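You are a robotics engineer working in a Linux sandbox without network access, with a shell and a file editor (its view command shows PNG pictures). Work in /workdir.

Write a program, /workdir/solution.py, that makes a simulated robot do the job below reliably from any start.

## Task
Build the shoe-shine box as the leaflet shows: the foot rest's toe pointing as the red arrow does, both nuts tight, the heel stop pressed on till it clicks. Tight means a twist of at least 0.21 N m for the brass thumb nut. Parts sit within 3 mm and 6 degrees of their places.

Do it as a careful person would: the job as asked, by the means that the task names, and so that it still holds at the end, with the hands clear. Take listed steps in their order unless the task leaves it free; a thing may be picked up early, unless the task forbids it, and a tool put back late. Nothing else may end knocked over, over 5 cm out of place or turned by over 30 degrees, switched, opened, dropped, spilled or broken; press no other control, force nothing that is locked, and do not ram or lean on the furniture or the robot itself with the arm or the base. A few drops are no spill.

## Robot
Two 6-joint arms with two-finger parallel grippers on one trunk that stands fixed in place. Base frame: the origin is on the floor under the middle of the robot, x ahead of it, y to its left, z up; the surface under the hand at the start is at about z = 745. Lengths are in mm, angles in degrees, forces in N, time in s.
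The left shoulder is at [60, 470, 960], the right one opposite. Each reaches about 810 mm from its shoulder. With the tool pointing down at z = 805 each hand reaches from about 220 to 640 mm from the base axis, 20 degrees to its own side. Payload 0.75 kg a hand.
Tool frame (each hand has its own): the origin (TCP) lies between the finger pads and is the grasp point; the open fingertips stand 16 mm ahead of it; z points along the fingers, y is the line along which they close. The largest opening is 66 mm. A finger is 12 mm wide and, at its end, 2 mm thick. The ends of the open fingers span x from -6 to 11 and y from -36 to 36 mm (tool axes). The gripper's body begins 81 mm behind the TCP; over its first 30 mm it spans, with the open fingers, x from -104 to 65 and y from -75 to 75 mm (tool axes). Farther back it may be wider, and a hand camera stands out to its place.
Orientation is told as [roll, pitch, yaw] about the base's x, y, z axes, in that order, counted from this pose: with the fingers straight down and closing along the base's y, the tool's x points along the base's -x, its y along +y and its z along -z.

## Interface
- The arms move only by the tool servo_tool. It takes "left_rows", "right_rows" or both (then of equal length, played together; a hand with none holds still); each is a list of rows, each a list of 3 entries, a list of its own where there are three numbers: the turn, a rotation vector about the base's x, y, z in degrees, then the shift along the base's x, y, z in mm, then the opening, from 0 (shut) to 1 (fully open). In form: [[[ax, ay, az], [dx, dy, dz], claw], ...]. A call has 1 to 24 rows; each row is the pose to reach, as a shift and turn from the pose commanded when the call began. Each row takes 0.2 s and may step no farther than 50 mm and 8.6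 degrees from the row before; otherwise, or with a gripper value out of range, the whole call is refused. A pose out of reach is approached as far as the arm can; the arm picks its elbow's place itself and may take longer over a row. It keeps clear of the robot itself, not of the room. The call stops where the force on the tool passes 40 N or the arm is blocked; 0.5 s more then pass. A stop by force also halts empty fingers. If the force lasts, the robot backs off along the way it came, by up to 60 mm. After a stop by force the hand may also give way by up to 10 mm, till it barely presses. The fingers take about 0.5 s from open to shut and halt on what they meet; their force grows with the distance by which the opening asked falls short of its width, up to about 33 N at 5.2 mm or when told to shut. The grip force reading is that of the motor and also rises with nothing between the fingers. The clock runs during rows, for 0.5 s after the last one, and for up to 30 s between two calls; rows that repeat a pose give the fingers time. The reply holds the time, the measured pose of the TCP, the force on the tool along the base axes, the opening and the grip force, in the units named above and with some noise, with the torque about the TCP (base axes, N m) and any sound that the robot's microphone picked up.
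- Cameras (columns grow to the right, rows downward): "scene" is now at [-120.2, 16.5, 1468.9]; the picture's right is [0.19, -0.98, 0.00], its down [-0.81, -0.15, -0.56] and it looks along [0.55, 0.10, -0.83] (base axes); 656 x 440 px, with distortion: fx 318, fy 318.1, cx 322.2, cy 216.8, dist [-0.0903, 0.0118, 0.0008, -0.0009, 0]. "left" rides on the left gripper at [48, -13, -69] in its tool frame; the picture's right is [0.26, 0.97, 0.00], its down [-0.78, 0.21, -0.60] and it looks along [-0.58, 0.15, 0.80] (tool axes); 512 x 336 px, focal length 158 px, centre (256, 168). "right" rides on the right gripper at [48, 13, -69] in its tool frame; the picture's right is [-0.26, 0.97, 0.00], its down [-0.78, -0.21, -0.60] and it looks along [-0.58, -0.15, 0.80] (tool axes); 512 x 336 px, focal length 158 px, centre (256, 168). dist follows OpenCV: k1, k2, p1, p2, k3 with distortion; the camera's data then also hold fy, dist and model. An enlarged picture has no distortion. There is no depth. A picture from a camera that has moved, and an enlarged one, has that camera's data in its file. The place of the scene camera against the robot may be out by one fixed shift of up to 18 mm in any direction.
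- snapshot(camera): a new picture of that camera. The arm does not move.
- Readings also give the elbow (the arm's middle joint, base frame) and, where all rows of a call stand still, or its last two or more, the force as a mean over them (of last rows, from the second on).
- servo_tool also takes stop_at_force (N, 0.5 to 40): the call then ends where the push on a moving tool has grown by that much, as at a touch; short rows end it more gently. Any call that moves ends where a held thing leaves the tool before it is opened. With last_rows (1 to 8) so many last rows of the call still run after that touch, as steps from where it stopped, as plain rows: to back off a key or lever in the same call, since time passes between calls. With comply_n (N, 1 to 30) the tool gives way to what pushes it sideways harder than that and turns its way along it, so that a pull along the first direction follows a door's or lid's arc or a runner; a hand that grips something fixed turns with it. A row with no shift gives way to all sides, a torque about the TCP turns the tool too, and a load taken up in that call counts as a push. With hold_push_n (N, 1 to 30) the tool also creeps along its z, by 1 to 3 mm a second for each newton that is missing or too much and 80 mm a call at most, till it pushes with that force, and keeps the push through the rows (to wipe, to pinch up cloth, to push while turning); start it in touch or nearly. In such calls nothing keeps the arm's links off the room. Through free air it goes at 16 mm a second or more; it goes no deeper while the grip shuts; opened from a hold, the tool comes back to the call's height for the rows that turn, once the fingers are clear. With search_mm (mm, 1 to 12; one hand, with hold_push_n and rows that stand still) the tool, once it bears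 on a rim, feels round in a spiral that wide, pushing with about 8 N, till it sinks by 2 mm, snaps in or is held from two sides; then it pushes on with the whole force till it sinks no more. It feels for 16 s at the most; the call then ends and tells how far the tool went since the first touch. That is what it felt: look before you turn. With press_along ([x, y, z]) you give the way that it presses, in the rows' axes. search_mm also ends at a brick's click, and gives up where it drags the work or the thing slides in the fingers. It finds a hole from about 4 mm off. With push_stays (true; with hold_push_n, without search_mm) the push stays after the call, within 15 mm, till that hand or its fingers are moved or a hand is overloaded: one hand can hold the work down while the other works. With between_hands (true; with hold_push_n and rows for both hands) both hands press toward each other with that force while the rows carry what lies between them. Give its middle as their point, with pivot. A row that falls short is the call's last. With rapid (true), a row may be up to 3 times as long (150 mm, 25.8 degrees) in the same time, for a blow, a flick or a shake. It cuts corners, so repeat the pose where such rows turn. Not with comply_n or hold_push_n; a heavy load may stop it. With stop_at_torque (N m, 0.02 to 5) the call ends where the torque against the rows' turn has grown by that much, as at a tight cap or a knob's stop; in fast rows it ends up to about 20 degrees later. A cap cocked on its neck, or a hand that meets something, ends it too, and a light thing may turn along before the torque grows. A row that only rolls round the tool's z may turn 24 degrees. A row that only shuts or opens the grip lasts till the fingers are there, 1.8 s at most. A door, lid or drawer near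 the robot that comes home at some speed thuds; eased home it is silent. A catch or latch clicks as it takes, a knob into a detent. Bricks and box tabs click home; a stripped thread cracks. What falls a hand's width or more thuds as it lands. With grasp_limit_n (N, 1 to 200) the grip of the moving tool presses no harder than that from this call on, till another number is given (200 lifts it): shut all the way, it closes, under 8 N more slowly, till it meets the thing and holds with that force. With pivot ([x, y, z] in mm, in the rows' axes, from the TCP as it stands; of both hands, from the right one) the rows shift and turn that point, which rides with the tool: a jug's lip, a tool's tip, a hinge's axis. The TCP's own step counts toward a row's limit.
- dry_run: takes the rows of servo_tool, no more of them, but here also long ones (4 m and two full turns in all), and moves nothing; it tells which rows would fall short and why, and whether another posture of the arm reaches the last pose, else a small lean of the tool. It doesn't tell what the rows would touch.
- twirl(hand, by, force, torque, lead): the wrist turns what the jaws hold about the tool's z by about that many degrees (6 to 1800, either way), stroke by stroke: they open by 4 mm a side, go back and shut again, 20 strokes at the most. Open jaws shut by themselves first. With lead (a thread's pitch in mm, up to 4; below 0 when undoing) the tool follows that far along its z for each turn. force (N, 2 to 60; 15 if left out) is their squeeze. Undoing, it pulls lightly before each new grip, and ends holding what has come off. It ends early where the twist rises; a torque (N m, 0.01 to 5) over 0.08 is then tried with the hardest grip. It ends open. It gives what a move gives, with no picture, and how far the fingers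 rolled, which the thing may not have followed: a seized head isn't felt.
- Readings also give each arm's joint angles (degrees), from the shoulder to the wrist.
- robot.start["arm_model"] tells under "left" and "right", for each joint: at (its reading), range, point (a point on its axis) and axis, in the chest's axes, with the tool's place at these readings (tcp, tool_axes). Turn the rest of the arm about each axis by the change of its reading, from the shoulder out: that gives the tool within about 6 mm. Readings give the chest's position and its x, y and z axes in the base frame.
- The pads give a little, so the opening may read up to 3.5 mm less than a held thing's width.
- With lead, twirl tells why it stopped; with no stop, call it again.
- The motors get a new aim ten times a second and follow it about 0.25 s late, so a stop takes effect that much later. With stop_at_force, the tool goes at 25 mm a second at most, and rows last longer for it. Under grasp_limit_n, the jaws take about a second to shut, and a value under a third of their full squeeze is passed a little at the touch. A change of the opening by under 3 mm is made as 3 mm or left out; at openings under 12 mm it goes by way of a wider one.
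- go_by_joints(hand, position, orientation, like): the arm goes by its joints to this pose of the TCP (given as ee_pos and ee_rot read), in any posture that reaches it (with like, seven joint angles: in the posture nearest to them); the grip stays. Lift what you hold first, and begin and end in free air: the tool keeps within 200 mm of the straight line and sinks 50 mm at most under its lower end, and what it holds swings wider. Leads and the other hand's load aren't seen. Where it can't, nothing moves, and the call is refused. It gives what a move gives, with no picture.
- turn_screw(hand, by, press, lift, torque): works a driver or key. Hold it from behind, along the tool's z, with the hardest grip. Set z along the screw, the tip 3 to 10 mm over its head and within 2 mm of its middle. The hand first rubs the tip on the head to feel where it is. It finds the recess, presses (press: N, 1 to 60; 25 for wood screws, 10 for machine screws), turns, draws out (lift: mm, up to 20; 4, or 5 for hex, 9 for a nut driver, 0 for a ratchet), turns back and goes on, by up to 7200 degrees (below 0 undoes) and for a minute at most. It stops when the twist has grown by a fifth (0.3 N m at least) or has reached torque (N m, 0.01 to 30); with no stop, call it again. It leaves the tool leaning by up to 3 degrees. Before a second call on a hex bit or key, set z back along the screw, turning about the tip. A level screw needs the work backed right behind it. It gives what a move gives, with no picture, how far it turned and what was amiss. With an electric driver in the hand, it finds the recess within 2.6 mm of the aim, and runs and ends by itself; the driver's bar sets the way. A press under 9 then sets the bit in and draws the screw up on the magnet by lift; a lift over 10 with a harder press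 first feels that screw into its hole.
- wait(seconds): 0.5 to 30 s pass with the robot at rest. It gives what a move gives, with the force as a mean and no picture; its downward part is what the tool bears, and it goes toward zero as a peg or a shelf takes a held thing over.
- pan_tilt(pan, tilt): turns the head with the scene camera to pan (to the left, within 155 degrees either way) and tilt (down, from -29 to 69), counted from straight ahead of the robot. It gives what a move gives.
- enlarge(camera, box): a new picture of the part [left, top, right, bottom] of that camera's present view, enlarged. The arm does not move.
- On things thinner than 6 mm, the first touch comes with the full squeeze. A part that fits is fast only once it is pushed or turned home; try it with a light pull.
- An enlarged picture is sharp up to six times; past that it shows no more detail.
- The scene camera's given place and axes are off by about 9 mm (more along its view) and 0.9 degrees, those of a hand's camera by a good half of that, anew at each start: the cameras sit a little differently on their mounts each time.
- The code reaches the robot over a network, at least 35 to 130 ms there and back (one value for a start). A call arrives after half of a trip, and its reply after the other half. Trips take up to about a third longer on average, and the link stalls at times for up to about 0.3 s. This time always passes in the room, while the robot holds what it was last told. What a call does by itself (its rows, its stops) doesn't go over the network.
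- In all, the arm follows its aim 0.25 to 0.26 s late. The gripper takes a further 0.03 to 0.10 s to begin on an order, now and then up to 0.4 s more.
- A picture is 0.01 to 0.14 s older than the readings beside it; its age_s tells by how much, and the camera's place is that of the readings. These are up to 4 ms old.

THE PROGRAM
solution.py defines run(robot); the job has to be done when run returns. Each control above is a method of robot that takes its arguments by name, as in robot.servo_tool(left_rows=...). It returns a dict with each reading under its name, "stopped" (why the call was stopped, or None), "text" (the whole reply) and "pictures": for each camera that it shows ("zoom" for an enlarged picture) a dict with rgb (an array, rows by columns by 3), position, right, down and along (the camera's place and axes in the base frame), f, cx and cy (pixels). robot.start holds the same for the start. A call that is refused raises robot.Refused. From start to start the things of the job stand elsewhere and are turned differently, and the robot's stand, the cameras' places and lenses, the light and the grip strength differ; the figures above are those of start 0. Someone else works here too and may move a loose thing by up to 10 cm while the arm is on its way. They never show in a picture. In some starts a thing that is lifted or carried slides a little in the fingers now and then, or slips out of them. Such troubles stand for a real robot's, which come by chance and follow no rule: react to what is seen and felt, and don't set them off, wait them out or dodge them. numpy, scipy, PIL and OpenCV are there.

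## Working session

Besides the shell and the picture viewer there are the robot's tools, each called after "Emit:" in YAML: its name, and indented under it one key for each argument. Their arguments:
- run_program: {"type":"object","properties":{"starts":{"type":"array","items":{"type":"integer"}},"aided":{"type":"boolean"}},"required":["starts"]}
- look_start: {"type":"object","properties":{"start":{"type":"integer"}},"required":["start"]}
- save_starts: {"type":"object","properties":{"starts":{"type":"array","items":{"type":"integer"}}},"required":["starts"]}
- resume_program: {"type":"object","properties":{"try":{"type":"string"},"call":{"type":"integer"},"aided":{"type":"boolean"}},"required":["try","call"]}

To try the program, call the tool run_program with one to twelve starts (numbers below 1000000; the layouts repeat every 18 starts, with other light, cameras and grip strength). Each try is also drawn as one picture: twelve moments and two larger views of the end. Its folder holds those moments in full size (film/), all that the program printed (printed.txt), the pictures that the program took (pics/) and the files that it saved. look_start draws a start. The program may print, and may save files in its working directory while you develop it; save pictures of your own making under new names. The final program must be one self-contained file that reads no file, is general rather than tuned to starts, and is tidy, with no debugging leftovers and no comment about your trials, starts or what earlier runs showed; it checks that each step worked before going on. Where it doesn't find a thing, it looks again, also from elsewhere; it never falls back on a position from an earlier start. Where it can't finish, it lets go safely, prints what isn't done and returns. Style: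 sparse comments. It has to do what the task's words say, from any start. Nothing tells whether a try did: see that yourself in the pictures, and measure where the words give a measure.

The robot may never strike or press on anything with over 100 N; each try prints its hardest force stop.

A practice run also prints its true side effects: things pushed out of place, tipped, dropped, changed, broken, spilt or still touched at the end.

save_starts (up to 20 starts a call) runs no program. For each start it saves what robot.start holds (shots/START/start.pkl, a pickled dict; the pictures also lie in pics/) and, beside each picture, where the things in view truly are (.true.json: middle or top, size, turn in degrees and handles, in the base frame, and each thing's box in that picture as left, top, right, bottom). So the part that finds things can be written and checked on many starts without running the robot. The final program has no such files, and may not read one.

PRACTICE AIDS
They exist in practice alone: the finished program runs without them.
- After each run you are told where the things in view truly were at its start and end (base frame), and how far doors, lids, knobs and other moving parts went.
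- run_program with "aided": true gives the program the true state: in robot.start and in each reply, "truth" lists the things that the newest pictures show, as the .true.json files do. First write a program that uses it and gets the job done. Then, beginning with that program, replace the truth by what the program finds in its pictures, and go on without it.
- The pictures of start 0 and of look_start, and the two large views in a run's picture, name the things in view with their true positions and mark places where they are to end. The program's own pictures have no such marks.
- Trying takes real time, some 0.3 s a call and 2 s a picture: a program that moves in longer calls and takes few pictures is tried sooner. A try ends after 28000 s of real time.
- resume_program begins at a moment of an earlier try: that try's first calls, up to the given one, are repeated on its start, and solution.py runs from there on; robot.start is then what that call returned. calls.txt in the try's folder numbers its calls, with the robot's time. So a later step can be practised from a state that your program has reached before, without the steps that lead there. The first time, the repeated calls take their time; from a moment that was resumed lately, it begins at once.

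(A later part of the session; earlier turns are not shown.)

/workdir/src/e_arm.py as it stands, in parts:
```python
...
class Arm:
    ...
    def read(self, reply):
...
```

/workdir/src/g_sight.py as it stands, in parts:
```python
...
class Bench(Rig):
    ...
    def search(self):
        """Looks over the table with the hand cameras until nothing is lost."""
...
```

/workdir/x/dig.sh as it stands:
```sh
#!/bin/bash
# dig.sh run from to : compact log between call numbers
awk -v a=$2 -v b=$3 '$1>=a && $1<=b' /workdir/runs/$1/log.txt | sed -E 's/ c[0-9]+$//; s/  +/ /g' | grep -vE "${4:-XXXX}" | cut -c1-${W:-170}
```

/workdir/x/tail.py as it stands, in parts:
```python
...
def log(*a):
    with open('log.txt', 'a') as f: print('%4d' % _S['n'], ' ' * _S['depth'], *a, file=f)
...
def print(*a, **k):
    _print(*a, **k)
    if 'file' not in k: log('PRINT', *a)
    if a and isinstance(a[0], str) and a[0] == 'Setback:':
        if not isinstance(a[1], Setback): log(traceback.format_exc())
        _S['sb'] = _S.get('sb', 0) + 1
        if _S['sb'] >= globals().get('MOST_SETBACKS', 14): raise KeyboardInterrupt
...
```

```bash
cd /workdir; W=150 x/dig.sh 031_start1015 415 520 "fit#|mv miss|CK|park|search|-> " | head -60; grep "left the tool" runs/015_start0/log.txt runs/021_start0/log.txt | cut -c1-200
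```

```text
 417 approach L side wall(549.3 413.8 745.0 y89.4 t0.0) g(-15.0 -0.0 53.0 y0.0 t0.0) t755
 419 inspect L side wall(549.3 413.8 745.0 y89.4 t0.0) t767
 420 pick L side wall(546.0 412.9 745.1 y89.5 t0.1) g(-15.0 -0.0 53.0 y0.0 t0.0) t767
 427 insert L side wall (0.0 73.5 21.0 y180.0 t0.0) t775
 431 STOPPED servo_tool stopped in row 5 (left hand): the held thing left the tool; the commanded pose is now the measured one
 431 PRINT Setback: stopped in row 5 (left hand): the held thing left the tool; the commanded pose is now the measured one
 431 recover t786
 432 trace_slip L t787
 432 let_go L t787
 435 resurvey t791
 437 reset L t798
 446 approach L side wall(529.5 372.5 751.0 y89.8 t0.0) g(-15.0 -0.0 53.0 y0.0 t0.0) t806
 448 inspect L side wall(529.5 372.5 751.0 y89.8 t0.0) t816
 449 pick L side wall(530.3 372.8 750.7 y89.6 t0.1) g(-15.0 -0.0 53.0 y0.0 t0.0) t816
 456 insert L side wall (0.0 73.5 21.0 y180.0 t0.0) t825
 464 off [-2.4 1.8 7.3 1.6 1.3 -0.3]
 464 thread_in L (0.0 73.5 21.0 y180.0 t0.0) . t837
 469 off [2.2 0.2 -5.3 0.2 0.2 0.1]
 469 seat L (0.0 73.5 21.0 y180.0 t0.0) t848
 473 off [-0.7 -0.9 -1.3 -0.0 0.4 -0.1]
 473 let_go L floor(300.5 149.7 745.0 y-89.7 t0.0) t855
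 476 verify L side wall(375.1 149.1 764.7 y90.1 t0.5) side wall (0.0 73.5 21.0 y180.0 t0.0) t861
 479 PLACED side wall [0.1 -0.2 -0.3 -0.3 -0.2 0.3] 0.52
 479 approach L end wall(600.0 445.2 749.6 y89.3 t0.1) g(-28.4 -0.0 79.9 y180.0 t12.0) t861
 480 inspect L end wall(600.0 445.2 749.6 y89.3 t0.1) t872
 481 pick L end wall(596.5 445.7 749.5 y89.2 t0.3) g(-28.4 -0.0 79.9 y180.0 t12.0) t872
 488 insert L end wall (-119.5 0.0 21.0 y-90.0 t0.0) t881
 493 off [-1.0 -10.2 6.8 0.0 -0.2 0.3]
 494 thread_in L (-119.5 0.0 21.0 y-90.0 t0.0) . t891
 499 off [-1.8 -0.5 -8.1 -0.1 -0.6 0.3]
 499 seat L (-119.5 0.0 21.0 y-90.0 t0.0) t899
 503 off [0.1 0.7 -0.0 -0.0 -0.1 -0.0]
 503 let_go L floor(300.3 149.9 745.0 y-89.7 t0.0) t906
 506 verify L end wall(299.8 268.7 765.9 y-179.8 t0.0) end wall (-119.5 0.0 21.0 y-90.0 t0.0) t913
 509 PLACED end wall [-0.7 0.6 -0.0 0.1 -0.1 0.1] 0.59
 509 approach L end wall(643.4 444.3 749.2 y89.1 t0.4) g(28.4 0.0 79.9 y0.0 t12.0) t913
 510 inspect L end wall(643.4 444.3 749.2 y89.1 t0.4) t923
 511 approach L end wall(637.0 448.4 750.5 y89.8 t0.7) g(-28.4 -0.0 79.9 y180.0 t12.0) t923
 513 inspect L end wall(637.0 448.4 750.5 y89.8 t0.7) t934
 514 approach L end wall(644.9 444.6 749.5 y89.3 t0.3) g(28.4 0.0 79.9 y0.0 t12.0) t934
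 516 inspect L end wall(644.9 444.6 749.5 y89.3 t0.3) t944
 517 pick L end wall(651.6 441.5 748.9 y90.0 t0.7) g(28.4 0.0 79.9 y0.0 t12.0) t944
runs/015_start0/log.txt: 260   STOPPED servo_tool stopped in row 7 (left hand): the held thing left the tool; the commanded pose is now the measured one
runs/015_start0/log.txt:<run_path>.Setback: the left arm was stopped: stopped in row 7 (left hand): the held thing left the tool; the commanded pose is now the measured one
runs/021_start0/log.txt: 650  STOPPED servo_tool stopped in row 6 (right hand): the held thing left the tool; the commanded pose is now the measured one
runs/021_start0/log.txt:<run_path>.Setback: the right arm was stopped: stopped in row 6 (right hand): the held thing left the tool; the commanded pose is now the measured one
runs/021_start0/log.txt: 650  PRINT EXC Setback('the right arm was stopped: stopped in row 6 (right hand): the held thing left the tool; the commanded pose is now the measured one')
```

```bash
cd /workdir; ls runs/015_start0 runs/015_start0/film; sleep 400; cat /tmp/m2.txt /tmp/m7.txt; tail -2 /tmp/mock2/log.txt /tmp/mock7/log.txt
```

```text
runs/015_start0:
calls.txt
ck
film
film.png
log.txt
moves.pkl
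ov
printed.txt
replies.txt
solution.py

runs/015_start0/film:
00_0s.png
01_15s.png
02_45s.png
03_73s.png
04_99s.png
05_119s.png
06_142s.png
07_172s.png
08_208s.png
09_263s.png
10_315s.png
11_370s.pngtail: option used in invalid context -- 2
```

View /workdir/runs/015_start0/film.png

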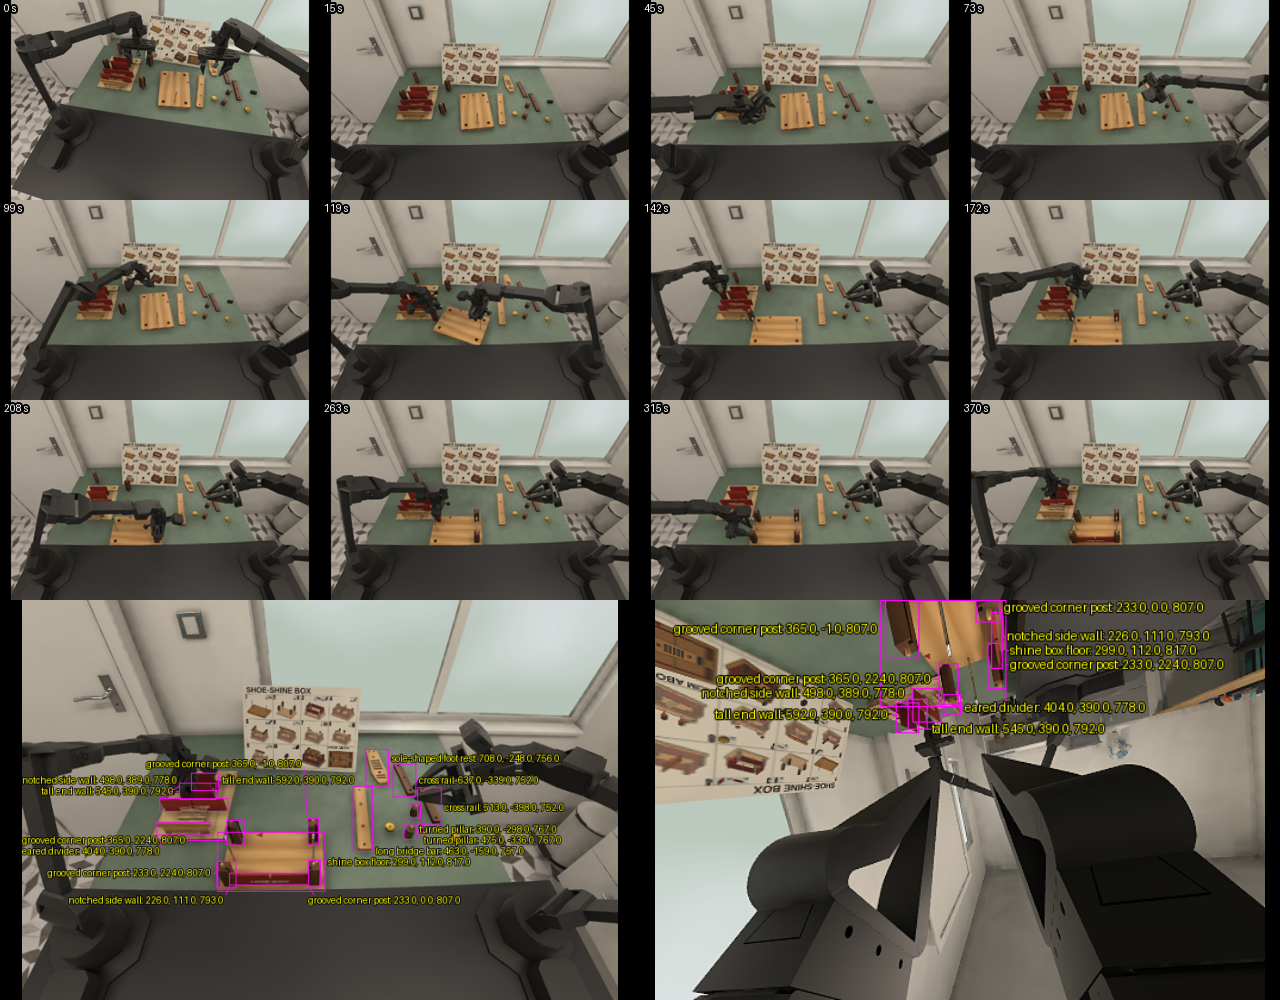

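```bash
sleep 100; cat /tmp/m2.txt /tmp/m7.txt; tail -n 2 /tmp/mock2/log.txt; tail -n 2 /tmp/mock7/log.txt; grep -h "heel aim" /tmp/mock[27]/log.txt
```

```text
The box is built.
placed 18 of 18
mock 2 in box: 18 524s
The box is built.
placed 18 of 18
mock 7 in box: 18 541s
 900  PRINT The box is built.
 900  END t1116 c487
 980  PRINT The box is built.
 980  END t1210 c504
 867      heel aim [ 0.  0. 12.] miss [ 0.16  0.9  12.08] toe -0.0
 871      heel aim [-0.11 -0.63  5.94] miss [-0.13  0.05  6.  ] toe 0.0
 875      heel aim [-0.11 -0.63  2.94] miss [-0.12  0.32  3.21] toe 0.0
 947      heel aim [ 0.  0. 12.] miss [ 0.19  0.9  12.05] toe -0.1
 951      heel aim [-0.13 -0.63  5.97] miss [-0.11  0.12  5.98] toe -0.0
 955      heel aim [-0.13 -0.63  2.97] miss [-0.13  0.17  3.08] toe -0.1
```

Emit:
run_program:
  starts: [2016,2017,2018,2021]

```text
start 2016: the program ran to its end; ended at 1922 s after 1070 calls; force stops 0; side effects: none; picture: runs/032_start2016/film.png
truly, at the start (base frame, mm): shine box floor middle [450.0, 6.0, 817.0], turned 5.0 degrees; grooved corner post middle [634.0, 198.0, 800.0], turned -123.0 degrees; grooved corner post middle [731.0, 453.0, 800.0], turned -158.0 degrees; grooved corner post middle [424.0, 205.0, 800.0], turned -22.0 degrees; grooved corner post middle [529.0, 477.0, 806.0], turned 8.0 degrees; notched side wall middle [451.0, 390.0, 778.0], turned -90.0 degrees; tall end wall middle [545.0, 390.0, 792.0], turned -90.0 degrees; notched side wall middle [498.0, 390.0, 778.0], turned -90.0 degrees; tall end wall middle [592.0, 390.0, 792.0], turned -90.0 degrees; eared divider middle [404.0, 391.0, 778.0], turned -90.0 degrees; cross rail middle [637.0, -338.0, 752.0], turned 96.0 degrees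; turned pillar middle [390.0, -298.0, 767.0], turned -83.0 degrees; cross rail middle [513.0, -397.0, 752.0], turned -87.0 degrees; turned pillar middle [475.0, -336.0, 767.0], turned 180.0 degrees; long bridge bar middle [463.0, -159.0, 757.0], turned -3.0 degrees; sole-shaped foot rest middle [708.0, -248.0, 756.0], turned -175.0 degrees
truly, at the end (base frame, mm): shine box floor middle [294.0, -116.0, 817.0], turned 88.0 degrees; grooved corner post middle [224.0, -225.0, 807.0], turned 179.0 degrees; grooved corner post middle [231.0, -2.0, 807.0], turned 88.0 degrees; grooved corner post middle [357.0, -230.0, 807.0], turned -93.0 degrees; notched side wall middle [220.0, -114.0, 793.0], turned -92.0 degrees; tall end wall middle [299.0, 3.0, 807.0], turned -2.0 degrees; notched side wall middle [368.0, -119.0, 793.0], turned -92.0 degrees; tall end wall middle [291.0, -234.0, 807.0], turned 178.0 degrees; eared divider middle [293.0, -117.0, 793.0], turned -2.0 degrees; cross rail middle [297.0, -4.0, 858.0], turned 88.0 degrees; turned pillar middle [292.0, -161.0, 901.0], turned -23.0 degrees; cross rail middle [290.0, -228.0, 858.0], turned -92.0 degrees; turned pillar middle [295.0, -71.0, 901.0], turned -152.0 degrees; long bridge bar middle [294.0, -116.0, 877.0], turned 88.0 degrees; sole-shaped foot rest middle [294.0, -114.0, 924.0], turned 88.0 degrees; brass thumb nut middle [298.0, -4.0, 887.0], turned -39.0 degrees
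Setback: stopped in row 5 (right hand): the held thing left the tool; the commanded pose is now the measured one
Setback: the heel stop doesn't go on
The box is built.
placed 18 of 18

start 2017: the program ran to its end; ended at 2080 s after 1108 calls; force stops 0; side effects: none; picture: runs/032_start2017/film.png
truly, at the start (base frame, mm): shine box floor middle [529.0, 89.0, 817.0], turned -85.0 degrees; grooved corner post middle [699.0, 567.0, 800.0], turned 2.0 degrees; grooved corner post middle [539.0, 567.0, 800.0], turned -179.0 degrees; grooved corner post middle [322.0, 382.0, 800.0], turned 62.0 degrees; grooved corner post middle [612.0, 254.0, 774.0], turned -43.0 degrees; notched side wall middle [492.0, 400.0, 778.0], turned -90.0 degrees; tall end wall middle [586.0, 400.0, 792.0], turned -90.0 degrees; notched side wall middle [539.0, 400.0, 778.0], turned -90.0 degrees; tall end wall middle [633.0, 400.0, 792.0], turned -90.0 degrees; eared divider middle [445.0, 400.0, 778.0], turned -90.0 degrees; cross rail middle [488.0, -294.0, 752.0], turned -87.0 degrees; turned pillar middle [326.0, -37.0, 767.0], turned -42.0 degrees; cross rail middle [638.0, -385.0, 752.0], turned -163.0 degrees; turned pillar middle [441.0, -444.0, 767.0], turned 153.0 degrees; long bridge bar middle [495.0, -114.0, 757.0], turned -1.0 degrees; sole-shaped foot rest middle [592.0, -198.0, 756.0], turned 1.0 degrees
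truly, at the end (base frame, mm): shine box floor middle [293.0, -113.0, 817.0], turned -93.0 degrees; grooved corner post middle [353.0, -229.0, 807.0], turned -94.0 degrees; grooved corner post middle [233.0, 2.0, 807.0], turned 87.0 degrees; grooved corner post middle [365.0, -5.0, 807.0], turned -3.0 degrees; grooved corner post middle [221.0, -222.0, 807.0], turned 178.0 degrees; notched side wall middle [219.0, -110.0, 793.0], turned -93.0 degrees; tall end wall middle [300.0, 5.0, 807.0], turned -3.0 degrees; notched side wall middle [367.0, -118.0, 793.0], turned -93.0 degrees; tall end wall middle [287.0, -232.0, 807.0], turned -3.0 degrees; eared divider middle [294.0, -115.0, 794.0], turned -3.0 degrees; cross rail middle [287.0, -225.0, 858.0], turned -93.0 degrees; turned pillar middle [291.0, -158.0, 901.0], turned 21.0 degrees; cross rail middle [300.0, -2.0, 858.0], turned -93.0 degrees; turned pillar middle [296.0, -68.0, 901.0], turned -149.0 degrees; long bridge bar middle [294.0, -113.0, 877.0], turned 87.0 degrees; sole-shaped foot rest middle [294.0, -115.0, 924.0], turned -94.0 degrees
Setback: the fingers missed the rail
The box is built.
placed 18 of 18

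start 2018: the program ran to its end; ended at 1816 s after 1010 calls; force stops 0; side effects: none; picture: runs/032_start2018/film.png
truly, at the start (base frame, mm): shine box floor middle [569.0, 17.0, 817.0], turned -93.0 degrees; grooved corner post middle [814.0, 335.0, 800.0], turned -29.0 degrees; grooved corner post middle [718.0, 329.0, 800.0], turned -56.0 degrees; grooved corner post middle [629.0, 197.0, 800.0], turned -177.0 degrees; grooved corner post middle [619.0, 558.0, 800.0], turned 140.0 degrees; notched side wall middle [450.0, 352.0, 778.0], turned -90.0 degrees; tall end wall middle [544.0, 352.0, 792.0], turned -90.0 degrees; notched side wall middle [497.0, 352.0, 778.0], turned -90.0 degrees; tall end wall middle [591.0, 352.0, 792.0], turned -90.0 degrees; eared divider middle [403.0, 353.0, 778.0], turned -90.0 degrees; cross rail middle [657.0, -341.0, 752.0], turned -85.0 degrees; turned pillar middle [324.0, -264.0, 767.0], turned -57.0 degrees; cross rail middle [661.0, -456.0, 752.0], turned -110.0 degrees; turned pillar middle [493.0, -398.0, 767.0], turned -53.0 degrees; long bridge bar middle [482.0, -184.0, 757.0], turned 0.0 degrees; sole-shaped foot rest middle [584.0, -274.0, 756.0], turned 179.0 degrees
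truly, at the end (base frame, mm): shine box floor middle [303.0, -106.0, 817.0], turned -89.0 degrees; grooved corner post middle [240.0, -220.0, 807.0], turned -178.0 degrees; grooved corner post middle [366.0, 7.0, 807.0], turned 2.0 degrees; grooved corner post middle [234.0, 4.0, 807.0], turned 91.0 degrees; notched side wall middle [229.0, -108.0, 793.0], turned -88.0 degrees; notched side wall middle [377.0, -104.0, 793.0], turned -88.0 degrees; tall end wall middle [307.0, -225.0, 807.0], turned -178.0 degrees; eared divider middle [304.0, -107.0, 794.0], turned 2.0 degrees; cross rail middle [301.0, 6.0, 858.0], turned -88.0 degrees; turned pillar middle [302.0, -61.0, 901.0], turned -58.0 degrees; cross rail middle [306.0, -218.0, 858.0], turned -88.0 degrees; turned pillar middle [304.0, -151.0, 901.0], turned -24.0 degrees; long bridge bar middle [303.0, -106.0, 877.0], turned 92.0 degrees; sole-shaped foot rest middle [303.0, -108.0, 924.0], turned -89.0 degrees; brass thumb nut middle [306.0, -218.0, 887.0], turned 130.0 degrees; brass thumb nut middle [300.0, 6.0, 887.0], turned 131.0 degrees
The box is built.
placed 18 of 18

start 2021: the program ran to its end; ended at 1683 s after 973 calls; force stops 0; side effects: none; picture: runs/032_start2021/film.png
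truly, at the start (base frame, mm): shine box floor middle [502.0, 60.0, 817.0], turned 171.0 degrees; grooved corner post middle [559.0, 560.0, 800.0], turned 54.0 degrees; grooved corner post middle [626.0, 512.0, 806.0], turned 132.0 degrees; grooved corner post middle [449.0, 221.0, 800.0], turned -74.0 degrees; grooved corner post middle [674.0, 226.0, 800.0], turned 23.0 degrees; notched side wall middle [492.0, 400.0, 778.0], turned -90.0 degrees; tall end wall middle [586.0, 400.0, 792.0], turned -90.0 degrees; notched side wall middle [539.0, 400.0, 778.0], turned -90.0 degrees; tall end wall middle [633.0, 400.0, 792.0], turned -90.0 degrees; eared divider middle [445.0, 400.0, 778.0], turned -90.0 degrees; cross rail middle [566.0, -361.0, 752.0], turned 2.0 degrees; turned pillar middle [353.0, -98.0, 767.0], turned -48.0 degrees; cross rail middle [627.0, -394.0, 752.0], turned 2.0 degrees; turned pillar middle [691.0, -402.0, 767.0], turned 175.0 degrees; long bridge bar middle [571.0, -126.0, 757.0], turned 9.0 degrees; sole-shaped foot rest middle [701.0, -244.0, 756.0], turned 11.0 degrees
truly, at the end (base frame, mm): shine box floor middle [303.0, -107.0, 817.0], turned 89.0 degrees; grooved corner post middle [367.0, -220.0, 807.0], turned -92.0 degrees; grooved corner post middle [240.0, 6.0, 807.0], turned 89.0 degrees; grooved corner post middle [235.0, -217.0, 807.0], turned 179.0 degrees; grooved corner post middle [372.0, 3.0, 807.0], turned -1.0 degrees; notched side wall middle [230.0, -105.0, 793.0], turned -91.0 degrees; tall end wall middle [305.0, 12.0, 807.0], turned -1.0 degrees; notched side wall middle [377.0, -109.0, 793.0], turned -91.0 degrees; tall end wall middle [300.0, -226.0, 807.0], turned -1.0 degrees; eared divider middle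 [304.0, -107.0, 793.0], turned -1.0 degrees; cross rail middle [301.0, -218.0, 858.0], turned -91.0 degrees; turned pillar middle [304.0, -61.0, 901.0], turned -53.0 degrees; cross rail middle [306.0, 5.0, 858.0], turned -91.0 degrees; turned pillar middle [303.0, -151.0, 901.0], turned 55.0 degrees; long bridge bar middle [304.0, -106.0, 877.0], turned -91.0 degrees; sole-shaped foot rest middle [303.0, -103.0, 924.0], turned 89.0 degrees
The box is built.
placed 18 of 18
```

```bash
cd /workdir; for s in 2016 2017 2018 2021; do echo == $s; awk '/ease_on/{f=1} f' runs/032_start$s/log.txt | grep -E "heel aim|PRINT|PLACED|SOUND|ease_on|lean" | sed -E 's/  +/ /g' | cut -c1-130; grep -A18 twist_home runs/032_start$s/log.txt | grep -B1 -- "-> True" | grep roll | sed -E 's/  +/ /g' | cut -c1-40; done
```

```text
== 2016
 922 ease_on R (-77.0 0.0 181.0 y0.0 t0.0) t1572 c403
 926 heel aim [ 0. 0. 12.] miss [-0.29 2.18 9.15] toe -0.1
 930 heel aim [ 0.2 -1.53 14. ] miss [-0.87 1.76 11.61] toe -0.1
 934 heel aim [ 0.81 -2.76 14.27] miss [-0.27 0.03 12.13] toe -0.2
 938 heel aim [ 1. -2.78 8.18] miss [ 1.33 -2.15 8.34] toe -0.0
 942 heel aim [ 0.63 -2.44 14.18] miss [-1.28 -0.35 9.32] toe -0.1
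 946 heel aim [ 1.26 -1.96 16.06] miss [ 0.48 0.4 12.66] toe -0.2
 950 heel aim [ 0.67 -2. 9.6 ] miss [ 1.65 -0.66 8.99] toe -0.2
 954 heel aim [ 1.1 -3.04 15.6 ] miss [-0.16 -0.73 12.4 ] toe -0.3
 958 heel aim [ 1.26 -3.03 9.31] miss [ 3.39 -2.55 9.09] toe -0.2
 962 heel aim [ 1.72 -1.63 15.31] miss [-0.63 0.31 10.14] toe -0.2
 966 heel aim [ 2.53 -1.37 16.62] miss [ 0.6 1.08 12.37] toe -0.2
 970 heel aim [ 2.48 -1.65 10.36] miss [ 3.29 -0.25 10.51] toe -0.2
 974 heel aim [ 0.97 -2.51 16.36] miss [-0.2 0.38 11.51] toe -0.2
 978 heel aim [ 0.41 -2.89 10.7 ] miss [ 1.4 -2.04 10.14] toe -0.3
 982 heel aim [ 2.34 -3.32 16.7 ] miss [-0.27 -0.49 12.57] toe -0.4
 986 heel aim [ 3.19 -3.39 16.3 ] miss [ 2.11 -1.01 13.51] toe -0.1
 990 heel aim [ 2.37 -3.11 15.24] miss [ 1.67 -2.07 13.93] toe -0.2
 994 heel aim [ 1.86 -2.08 7.89] miss [ 2.04 -0.42 8.59] toe -0.3
 998 heel aim [ 0.6 -0.29 13.89] miss [-0.35 1.13 9.62] toe -0.1
1002 heel aim [ 0.62 -0.26 15.56] miss [-0.87 2.37 11.77] toe -0.2
1006 heel aim [ 1.01 -1.09 15.72] miss [ 0.6 1.16 13.05] toe -0.2
1010 heel aim [ 0.36 -1.07 8.99] miss [0.11 1. 8.05] toe -0.1
1010 PRINT Setback: the heel stop doesn't go on
1028 ease_on R (-77.0 0.0 181.0 y0.0 t0.0) t1830 c545
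1032 heel aim [ 0. 0. 12.] miss [ 0.02 0.69 10.92] toe -0.2
1036 heel aim [-0.01 -0.48 6.75] miss [0.33 1.02 7.28] toe -0.1
1040 heel aim [-0.01 -0.48 3.75] miss [0.34 0.51 4.07] toe 0.0
1046 PLACED heel stop [-0.3 0.1 0.6 1.3 -0.6 1.0] 0.58
1055 lean l 8 twist 0.03 F [ 0.8 -1. 11.9] [ 0.9 -1.4 0.2] w 18.4 (38.7 3.0 184.3 y0.5 t30.0)
1060 lean r 3 twist 0.05 F [1.8 1. 9.1] [ 1.1 -0.1 11.6] w 0.0 (-72.0 -0.8 200.0 y166.6 t5.2)
1061 lean r 6 twist -0.01 F [-0.8 0. 10.6] [-0.1 -0.8 12.1] w 0.0 (-72.3 -0.6 199.9 y166.9 t5.1)
1062 lean r 9 twist 0.00 F [ 0.1 -0.2 13.5] [ 0.7 -0.4 12. ] w 0.0 (-72.2 -0.5 199.6 y166.7 t5.0)
1063 SOUND heard: snap
1063 lean r 12 twist -0.00 F [ 2.1 2.5 15.4] [ 2.1 -2.8 12.4] w 0.0 (-72.2 -0.5 198.7 y166.8 t5.0)
1064 lean r 0 twist -0.05 F [-0.8 1.1 -0.9] [ 0.8 -0.8 13.8] w 0.0 (-71.9 0.1 199.2 y166.9 t5.1)
1070 PRINT The box is built.
 685 roll r 5 twist 0.35 F [1.7 2.5 0.6]
 801 roll r 5 twist 0.40 F [ 0.3 -2.1 -1
== 2017
1042 ease_on R (-77.0 0.0 181.0 y180.0 t0.0) t1908 c559
1046 heel aim [ 0. 0. 12.] miss [ 1.39 -2.13 17.53] toe 0.1
1050 heel aim [-0.98 1.49 8.13] miss [0.18 0.82 8.6 ] toe 0.1
1054 heel aim [-1.1 0.92 10.51] miss [-1.42 1.23 10.07] toe 0.1
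1058 heel aim [-0.11 0.05 5.86] miss [ 2.24 -1.53 9.7 ] toe 0.2
1062 heel aim [-0.48 0.39 11.86] miss [-0.79 -0.79 13.61] toe 0.1
1066 heel aim [-0.18 1.18 10.73] miss [ 1.16 -1.01 14.45] toe 0.2
1070 heel aim [-1.26 2.13 9.02] miss [-0.03 1.4 10.06] toe 0.1
1074 heel aim [-1.5 1.38 4.38] miss [-0.1 0.33 3.96] toe 0.2
1078 heel aim [-1.5 1.38 1.38] miss [-0.25 0.53 5.28] toe 0.1
1084 PLACED heel stop [0.7 -0.3 0.5 1.5 0.3 2.2] 0.53
1091 lean r 8 twist 0.04 F [1.5 0.9 6.9] [-0.2 -0.4 0.4] w 18.2 (42.0 -0.4 183.3 y-7.9 t24.9)
1099 lean l 3 twist 0.04 F [ 2.1 -4. 10.4] [-0.9 0.6 9. ] w 0.0 (-72.1 0.1 200.6 y-176.0 t10.2)
1100 lean l 6 twist -0.00 F [-2.6 2.7 7.7] [-0.3 0.9 8.9] w 0.0 (-73.3 -0.3 200.3 y-176.0 t9.7)
1101 SOUND heard: snap
1101 lean l 9 twist -0.03 F [ 1.3 -4.4 15.9] [-0.2 1.1 8.8] w 0.0 (-71.9 0.2 199.5 y-176.0 t10.1)
1102 lean l 0 twist -0.03 F [-0.4 0.8 -2.4] [0.3 1.1 9. ] w 0.0 (-70.7 1.1 204.3 y-175.9 t10.5)
1108 PRINT The box is built.
 817 roll r 5 twist 0.40 F [1.8 2.8 0.5]
 934 roll r 5 twist 0.39 F [0.8 2.4 0.1]
== 2018
 944 ease_on R (-77.0 0.0 181.0 y180.0 t0.0) t1643 c403
 948 heel aim [ 0. 0. 12.] miss [-0.01 0.12 16.32] toe 0.3
 952 heel aim [ 0. -0.09 8.98] miss [-1.36 -0.37 12.25] toe 0.3
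 956 heel aim [0.96 0.17 8.8 ] miss [-0.13 -0.34 13.29] toe 0.2
 960 heel aim [1.05 0.41 1.9 ] miss [ 3.47 -1.29 8.95] toe 2.8
 964 heel aim [0.68 0.75 7.9 ] miss [0.57 0.65 9.38] toe 0.2
 968 heel aim [0.02 0.53 9.74] miss [ 0.16 -0.17 10.69] toe 0.3
 972 heel aim [-0.35 0.89 10.65] miss [-0.44 1.67 9.77] toe 0.3
 976 heel aim [-0.3 -0.05 6.21] miss [0.11 0.7 6.4 ] toe 0.3
 980 heel aim [-0.3 -0.05 3.21] miss [0.23 0.97 6.42] toe 0.3
 986 PLACED heel stop [-0.0 -0.2 0.2 0.5 -0.8 0.9] 0.50
 992 lean r 8 twist -0.02 F [ 1.4 0.8 11.3] [-0.1 0.3 0. ] w 18.1 (41.0 2.1 184.3 y-14.0 t30.3)
1000 lean l 3 twist 0.05 F [-2.6 5.6 5.2] [ 0.8 -0.5 11.1] w 0.0 (-71.6 3.4 200.0 y-130.5 t5.1)
1001 lean l 6 twist 0.03 F [ 1.4 -2.9 11.4] [ 2. 0.3 10.8] w 0.0 (-70.8 4.1 199.3 y-130.5 t5.4)
1002 lean l 9 twist -0.02 F [-0.2 -1.1 14.3] [ 1.4 -0.4 11.8] w 0.0 (-71.0 3.7 199.2 y-130.3 t5.5)
1003 SOUND heard: snap
1003 lean l 12 twist 0.02 F [-1.2 2.8 14.1] [ 0.7 -0.5 10.6] w 0.0 (-72.2 3.5 198.5 y-130.3 t5.2)
1004 lean l 0 twist -0.00 F [ 0.4 -0.3 -1.3] [ 0.6 -0.9 12.3] w 0.0 (-70.2 5.5 200.8 y-130.3 t5.9)
1010 PRINT The box is built.
 705 roll r 5 twist 0.37 F [ 0.2 -2.7 2.
 832 roll r 5 twist 0.42 F [-0.3 -1.8 0.
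== 2021
 928 ease_on R (-77.0 0.0 181.0 y0.0 t0.0) t1583 c387
 932 heel aim [ 0. 0. 12.] miss [-0.37 0.52 13.18] toe 0.5
 936 heel aim [ 0.26 -0.37 11.17] miss [-0.71 -0.8 12.14] toe 0.5
 940 heel aim [0.75 0.19 5.07] miss [0.24 0.12 6.36] toe 0.4
 944 heel aim [0.75 0.19 2.07] miss [-0.01 0.18 2.34] toe 0.6
 950 PLACED heel stop [-0.1 -0.3 0.4 0.2 -0.5 0.2] 0.63
 958 lean l 8 twist 0.01 F [ 1.4 -2.7 11.8] [ 0. -0.3 0.9] w 17.7 (40.8 -0.9 184.6 y0.2 t30.2)
 963 lean r 3 twist 0.02 F [0.3 0.2 4.9] [ 2.5 -4.4 10.8] w 0.0 (-72.6 -2.5 199.9 y166.6 t5.1)
 964 lean r 6 twist 0.04 F [ 0.7 -0.4 7.8] [ 0.3 -1.6 11.5] w 0.0 (-72.9 -2.0 199.5 y166.7 t5.0)
 965 lean r 9 twist 0.03 F [ 1.2 0.8 12.3] [ 1.4 -1.5 9.9] w 0.0 (-73.1 -2.5 199.3 y166.7 t4.9)
 966 SOUND heard: snap
 966 lean r 12 twist -0.02 F [ 2.9 3.3 13.2] [ 1. -1.8 10.6] w 0.0 (-72.6 -2.2 198.2 y166.7 t5.1)
 967 lean r 0 twist 0.07 F [ 0.8 0.9 -1.4] [ 1.3 -0.9 11.8] w 0.0 (-72.6 -2.0 199.3 y166.6 t5.1)
 973 PRINT The box is built.
 715 roll r 5 twist 0.53 F [-1.5 -4.4 -0
 823 roll r 5 twist 0.37 F [2.4 0.4 3.4]
```

View /workdir/runs/032_start2016/film.png

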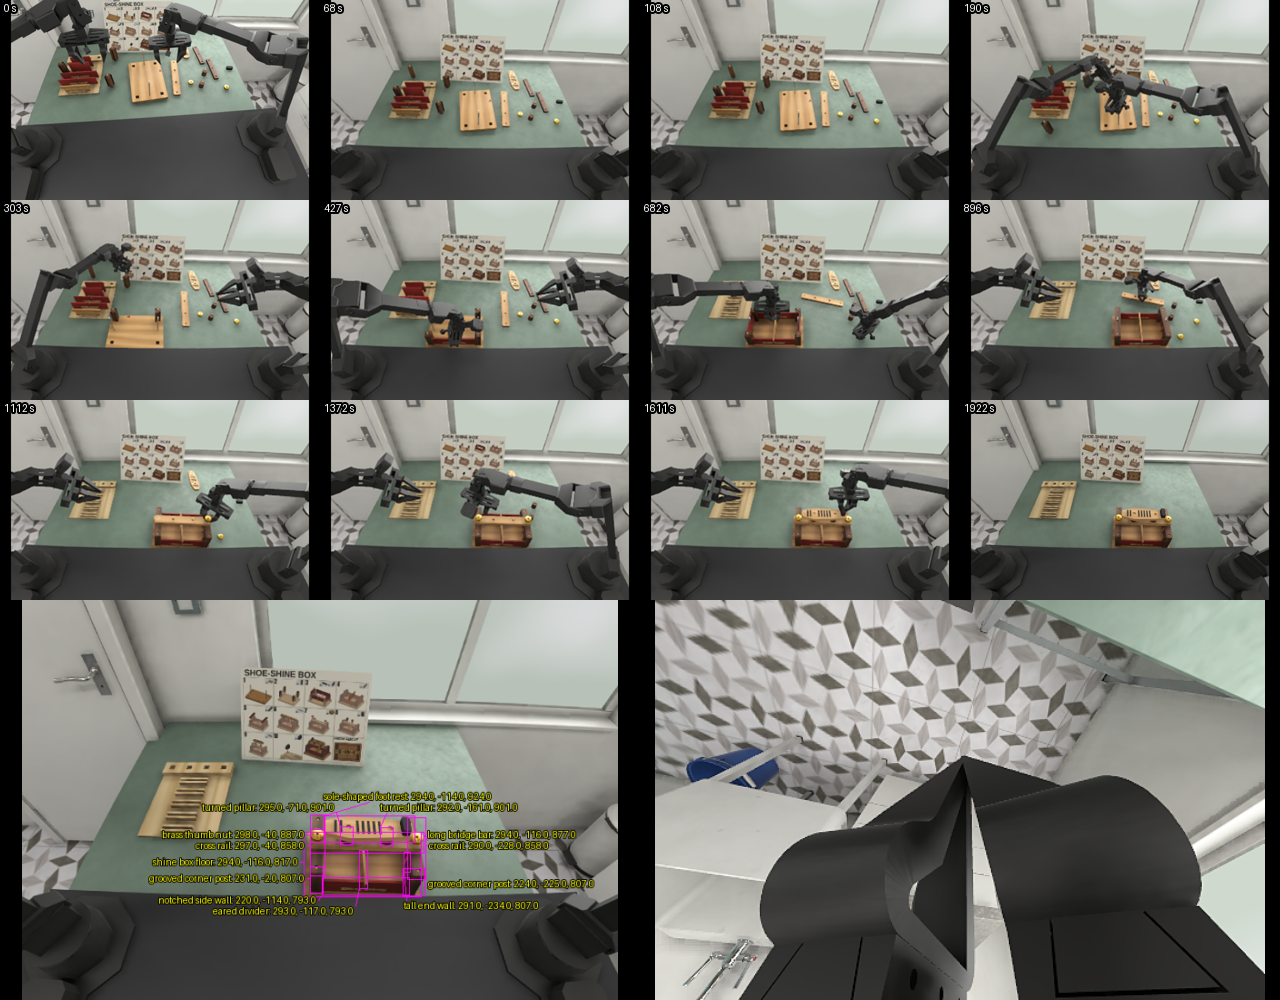

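```bash
cd /workdir; cat > x/summ.py <<'EOF'
import sys,re
for r in sys.argv[1:]:
    L=open('/workdir/runs/%s/log.txt'%r).read().split('\n'); out=[];kind=None;n=None;picks=0
    for l in L:
        w=l.split()
        if len(w)<2: continue
        if n is not None and w[1] in('thread_in','seat','let_go','PRINT','roll','ease_on'):
            out[-1]+='%d'%n+' ';n=None
        if w[1]=='insert': out.append('%s:%s%s '%(w[0],w[2],w[3][:4]))
        elif w[1]=='thread_in': n=0
        elif w[1]=='off' and n is not None: n+=1
        elif w[1]=='put': out.append('put ')
        elif w[1]=='rake': out.append('RAKE ')
        elif w[1]=='carry': out.append('carry ')
        elif w[1]=='PLACED':
            v=[float(x) for x in re.search(r'\[(.*)\]',l)[1].split()]
            if max(map(abs,v[:3]))>1.7 or max(map(abs,v[3:5]))>3 or float(w[-1])<.36: out.append('<%s>'%' '.join(w[2:]))
        elif w[1] in('NOT','PRINT','SOUND','lose') : out.append('{%s}'%' '.join(w)[:70])
    print(r,'|'.join(x.strip() for x in out));print()
EOF
python3 x/summ.py 032_start2016 032_start2017 032_start2018 032_start2021; grep -n "missed the rail" runs/032_start2017/log.txt
```

```text
032_start2016 put|carry|111:Lpost 1|140:Lpost 2|173:Lpost 1|206:Lpost 1|234:Lside 1|262:Lside 1|290:Lend 1|320:Lend 1|348:Ldivi 1 2 1|put|put|carry|447:Rrail|{450 PRINT Setback: stopped in row 5 (right hand): the held thing left }|472:Rrail 1 1 1|510:Rrail 2 1 1|549:Rbrid 1 1|582:Rnut 1|698:Rnut 3|813:Rpill 2|844:Rpill 1|put|889:Rfoot 1|917:Rheel|{1010 PRINT Setback: the heel stop doesn't go on}|1020:Rheel|{1063 SOUND heard: snap}|{1070 PRINT The box is built.}

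032_start2017 put|carry|130:Lpost 1|159:Lpost 1|194:Lpost 3|put|put|286:Lpost 1|314:Lside 1|342:Lside 1|372:Lend 1|402:Lend 3|<end wall [1.9 -0.0 -0.5 -0.1 0.0 -0.2] 0.58>|441:Ldivi 1 1 1|<divider [-1.3 1.0 -0.4 4.2 -0.0 -0.3] 0.49>|put|put|carry|540:Rrail 1 1 1|{579 PRINT Setback: the fingers missed the rail}|600:Rrail 3 5 1|667:Rbrid 1 3|707:Rnut 4|831:Rnut 3|949:Rpill 2|980:Rpill 1|1009:Rfoot 1|1037:Rheel|{1101 SOUND heard: snap}|{1108 PRINT The box is built.}

032_start2018 carry|92:Lpost 3|136:Lpost 2|put|188:Lpost 1|put|237:Lpost 1|265:Lside 1|294:Lside 2|326:Lend 1|355:Lend 1|<end wall [-5.1 -0.7 -0.4 0.1 -0.0 0.0] 0.51>|388:Ldivi 1 1 3|<divider [-1.4 -0.2 -0.1 -0.3 -0.1 0.2] 0.34>|put|put|carry|494:Rrail 1 1 1|532:Rrail 2 2 1|580:Rbrid 1 2|615:Rnut 1|put|736:Rnut 1|845:Rpill 3|880:Rpill 2|911:Rfoot 1|939:Rheel|{1003 SOUND heard: snap}|{1010 PRINT The box is built.}

032_start2021 put|carry|110:Lpost 2|147:Lpost 2|179:Lpost 1|211:Lpost 1|239:Lside 1|267:Lside 1|298:Lend 1|327:Lend 1|358:Ldivi 1 1 1|put|put|carry|456:Rrail 1 1 1|495:Rrail 1 5 1|547:Rbrid 3 3|596:Rnut 2|728:Rnut 1|836:Rpill 1|866:Rpill 1|896:Rfoot 1|923:Rheel|{966 SOUND heard: snap}|{973 PRINT The box is built.}

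684: 579  PRINT Setback: the fingers missed the rail
```

```bash
cd /workdir; W=190 x/dig.sh 032_start2017 566 602 "CK|park" | head -40; echo; W=190 x/dig.sh 032_start2018 366 380 "CK|park"
```

```text
 566 verify R rail(299.5 -223.8 851.6 y89.2 t0.8) rail (112.0 0.0 105.0 y180.0 t0.0) t1057
 569 fit#325 floo:0.57/183 divi:0.53/105 side:0.29/91 side:0.67/151 end :0.18/50 post:0.28/225 post:0.47/146 | T[-0.5 2.4 4.4 0.1 0.1 0.3]
 569 fit#326 floo:0.46/76 divi:0.31/255 side:0.58/213 side:0.23/226 end :0.23/40 post:0.38/128 post:0.43/112 | T[5.6 -4.5 6.4 -0.3 -0.2 0.2]
 569 fit#327 floo:0.56/293 divi:0.38/507 side:0.50/322 side:0.39/413 end :0.20/90 rail:0.76/770 post:0.32/349 post:0.42/272 | T[0.6 1.2 1.0 0.1 0.1 0.1] rail[0.3 -1.0 -0.8 -0.1 -0.4 0.0] flo
 569 PLACED rail [0.0 -0.6 0.7 0.3 0.2 -0.0] 0.76
 569 fit#328 rail:0.76/771 | rail[-0.0 0.0 -0.0 0.0 -0.0 -0.0]
 569 fit#329 rail:0.77/744 | rail[-0.0 -0.4 0.5 0.3 0.0 -0.0]
 569 approach R rail(639.1 -386.5 745.1 y16.9 t0.0) g(0.0 -4.0 20.5 y0.0 t0.0) t1057
 570 inspect R rail(639.1 -386.5 745.1 y16.9 t0.0) t1065
 571 fit#330 rail:0.83/247 | T[-0.1 -0.0 0.7 -0.0 -0.1 -0.0] rail[0.0 0.2 0.1 0.0 0.0 -0.0]
 571 -> True
 571 -> True
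 571 pick R rail(642.4 -384.1 746.1 y17.0 t0.1) g(0.0 -4.0 20.5 y0.0 t0.0) t1065
 573 mv miss [-0.77 -1.59 -0.07] [-0.08 0.09 -0.26] F [-8. -0.8 -0.1] w 40.0
 574 mv miss [ 2.4 -1. 9.44] [ 0.04 -0.7 -0.06] F [-4.9 -1.5 10. ] w 40.8
 575 mv miss [ 3.55 -0.91 9.56] [ 0.08 -0.91 -0.06] F [-9.3 -1.9 12.2] w 40.8
 576 mv miss [ 3.48 -1.01 9.47] [ 0.07 -1.07 -0.06] F [-1.4 -1.4 15.1] w 40.8
 579 PRINT Setback: the fingers missed the rail
 579 recover t1077
 579 resurvey t1077
 588 fit#331 floo:0.50/183 divi:0.22/161 side:0.41/278 side:0.25/240 end :0.17/185 rail:0.80/252 post:0.34/190 post:0.55/152 post:0.46/84 post:0.46/111 | floo[-0.6 -1.9 1.1 0.2 -0.2 0.2]
 588 fit#332 rack:0.46/265 | rack[0.6 -1.8 0.2 0.0 -0.0 -0.1]
 588 fit#333 brid:0.40/320 | brid[0.1 -0.0 -0.1 0.0 0.0 0.0]
 588 fit#334 foot:0.42/240 | foot[-2.7 -0.9 0.1 -0.0 -0.0 -0.1]
 588 fit#335 rail:0.08/197 | rail[-2.6 -0.0 -0.0 0.0 0.0 -2.3]
 588 fit#336 pill:0.69/95 | pill[0.0 -0.1 -0.0 -0.0 -0.0 -1.1]
 588 fit#337 pill:0.75/106 | pill[-3.7 1.5 -0.0 -0.0 0.0 -2.1]
 588 fit#338 nut:0.76/88 | nut[-0.0 0.0 0.0 -0.0 -0.0 -0.1]
 588 fit#339 nut:0.77/80 | nut[-1.6 -1.6 -0.0 -0.0 -0.0 -0.6]
 588 fit#340 heel:0.67/69 | heel[-0.0 0.0 0.0 0.0 -0.0 -0.0]
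 588 search t1090
 590 approach R rail(618.2 -345.2 745.1 y14.6 t0.0) g(0.0 -4.0 20.5 y0.0 t0.0) t1106
 591 inspect R rail(618.2 -345.2 745.1 y14.6 t0.0) t1113
 592 fit#341 rail:0.83/249 | T[-0.0 -0.0 0.6 -0.0 -0.1 -0.0] rail[0.0 0.2 0.1 0.0 0.0 -0.0]
 592 -> True
 592 -> True
 592 pick R rail(621.2 -343.3 746.1 y14.5 t0.0) g(0.0 -4.0 20.5 y0.0 t0.0) t1113
 594 mv miss [ 0.2 -0.85 -0.77] [-0.03 0.18 -0.19] F [ 0.2 0.4 -2.2] w 41.1
 595 mv miss [-1.03 -1.36 -3.9 ] [-0.05 0.29 -0.12] F [-2.4 -0.6 1.6] w 41.1
 596 mv miss [-0.41 -1.14 -1.51] [-0.05 0.21 -0.01] F [ 0.6 -0.2 -1.9] w 41.1

 366 mv miss [-0.53 -0.9 1.68] [ 0.04 0.03 -0.12] F [0.7 0.7 6. ] w 4.8
 369 fit#235 floo:0.23/86 side:0.59/187 post:0.55/315 post:0.61/60 | T[-0.4 -0.3 -0.9 0.1 -0.1 0.0]
 369 fit#236 floo:0.07/46 side:0.66/185 | T[0.1 -0.7 -0.3 0.0 -0.0 -0.1]
 369 fit#237 floo:0.15/208 side:0.66/186 side:0.60/186 end :0.45/369 post:0.54/281 post:0.63/43 | T[-1.5 0.8 -0.9 -0.1 0.6 0.0] end [-4.7 0.5 0.2 0.4 0.3 -0.1] floo[-0.8 0.7 -0.0 0.0 0.0 -0.
 369 off [-6.6 -3.6 2.0 0.3 -0.1 -0.2]
 373 fit#238 floo:0.26/84 side:0.57/186 post:0.55/269 post:0.68/58 | T[0.1 0.1 1.1 0.3 -0.3 0.1]
 373 fit#239 floo:0.09/55 side:0.66/181 | T[-0.2 -0.7 -0.0 0.1 -0.0 0.0]
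 373 fit#240 floo:0.15/209 side:0.66/179 side:0.58/182 end :0.42/362 post:0.47/333 post:0.67/69 | T[-0.6 -0.4 0.4 0.1 0.4 0.2] end [-1.9 -0.2 0.3 -0.3 -0.3 0.3] floo[0.4 0.1 0.0 -0.0 -0.0 0.
 373 off [-6.1 -2.6 1.0 -0.4 0.0 -0.1]
 373 let_go L floor(313.6 90.5 745.0 y-98.1 t0.1) t640
 376 verify L end wall(290.4 -29.6 767.3 y-8.2 t0.5) end wall (119.5 0.0 21.0 y90.0 t0.0) t644
 379 fit#241 floo:0.33/182 side:0.19/88 side:0.56/189 post:0.15/94 post:0.51/314 post:0.55/157 | T[0.1 -0.8 1.3 0.2 -0.2 0.2]
 379 fit#242 floo:0.34/85 side:0.61/192 post:0.55/73 | T[-0.5 -1.0 0.3 0.0 0.0 0.1]
 379 fit#243 floo:0.50/417 side:0.47/284 side:0.56/189 end :0.51/393 post:0.15/95 post:0.47/353 post:0.58/310 | T[-0.2 -1.9 1.6 -0.1 0.1 0.3] end [0.9 2.0 -1.5 0.5 -0.0 0.1] floo[0.6 -0.3 0.
 379 PLACED end wall [-5.1 -0.7 -0.4 0.1 -0.0 0.0] 0.51
 379 fit#244 end :0.51/393 | end [0.0 0.0 -0.0 0.0 0.0 -0.0]
 379 fit#245 end :0.53/554 | end [-0.1 -0.4 -0.3 0.3 -0.1 -0.0]
 379 approach L divider(402.1 351.4 752.8 y89.9 t0.7) g(-4.0 -0.0 54.0 y0.0 t0.0) t644
```

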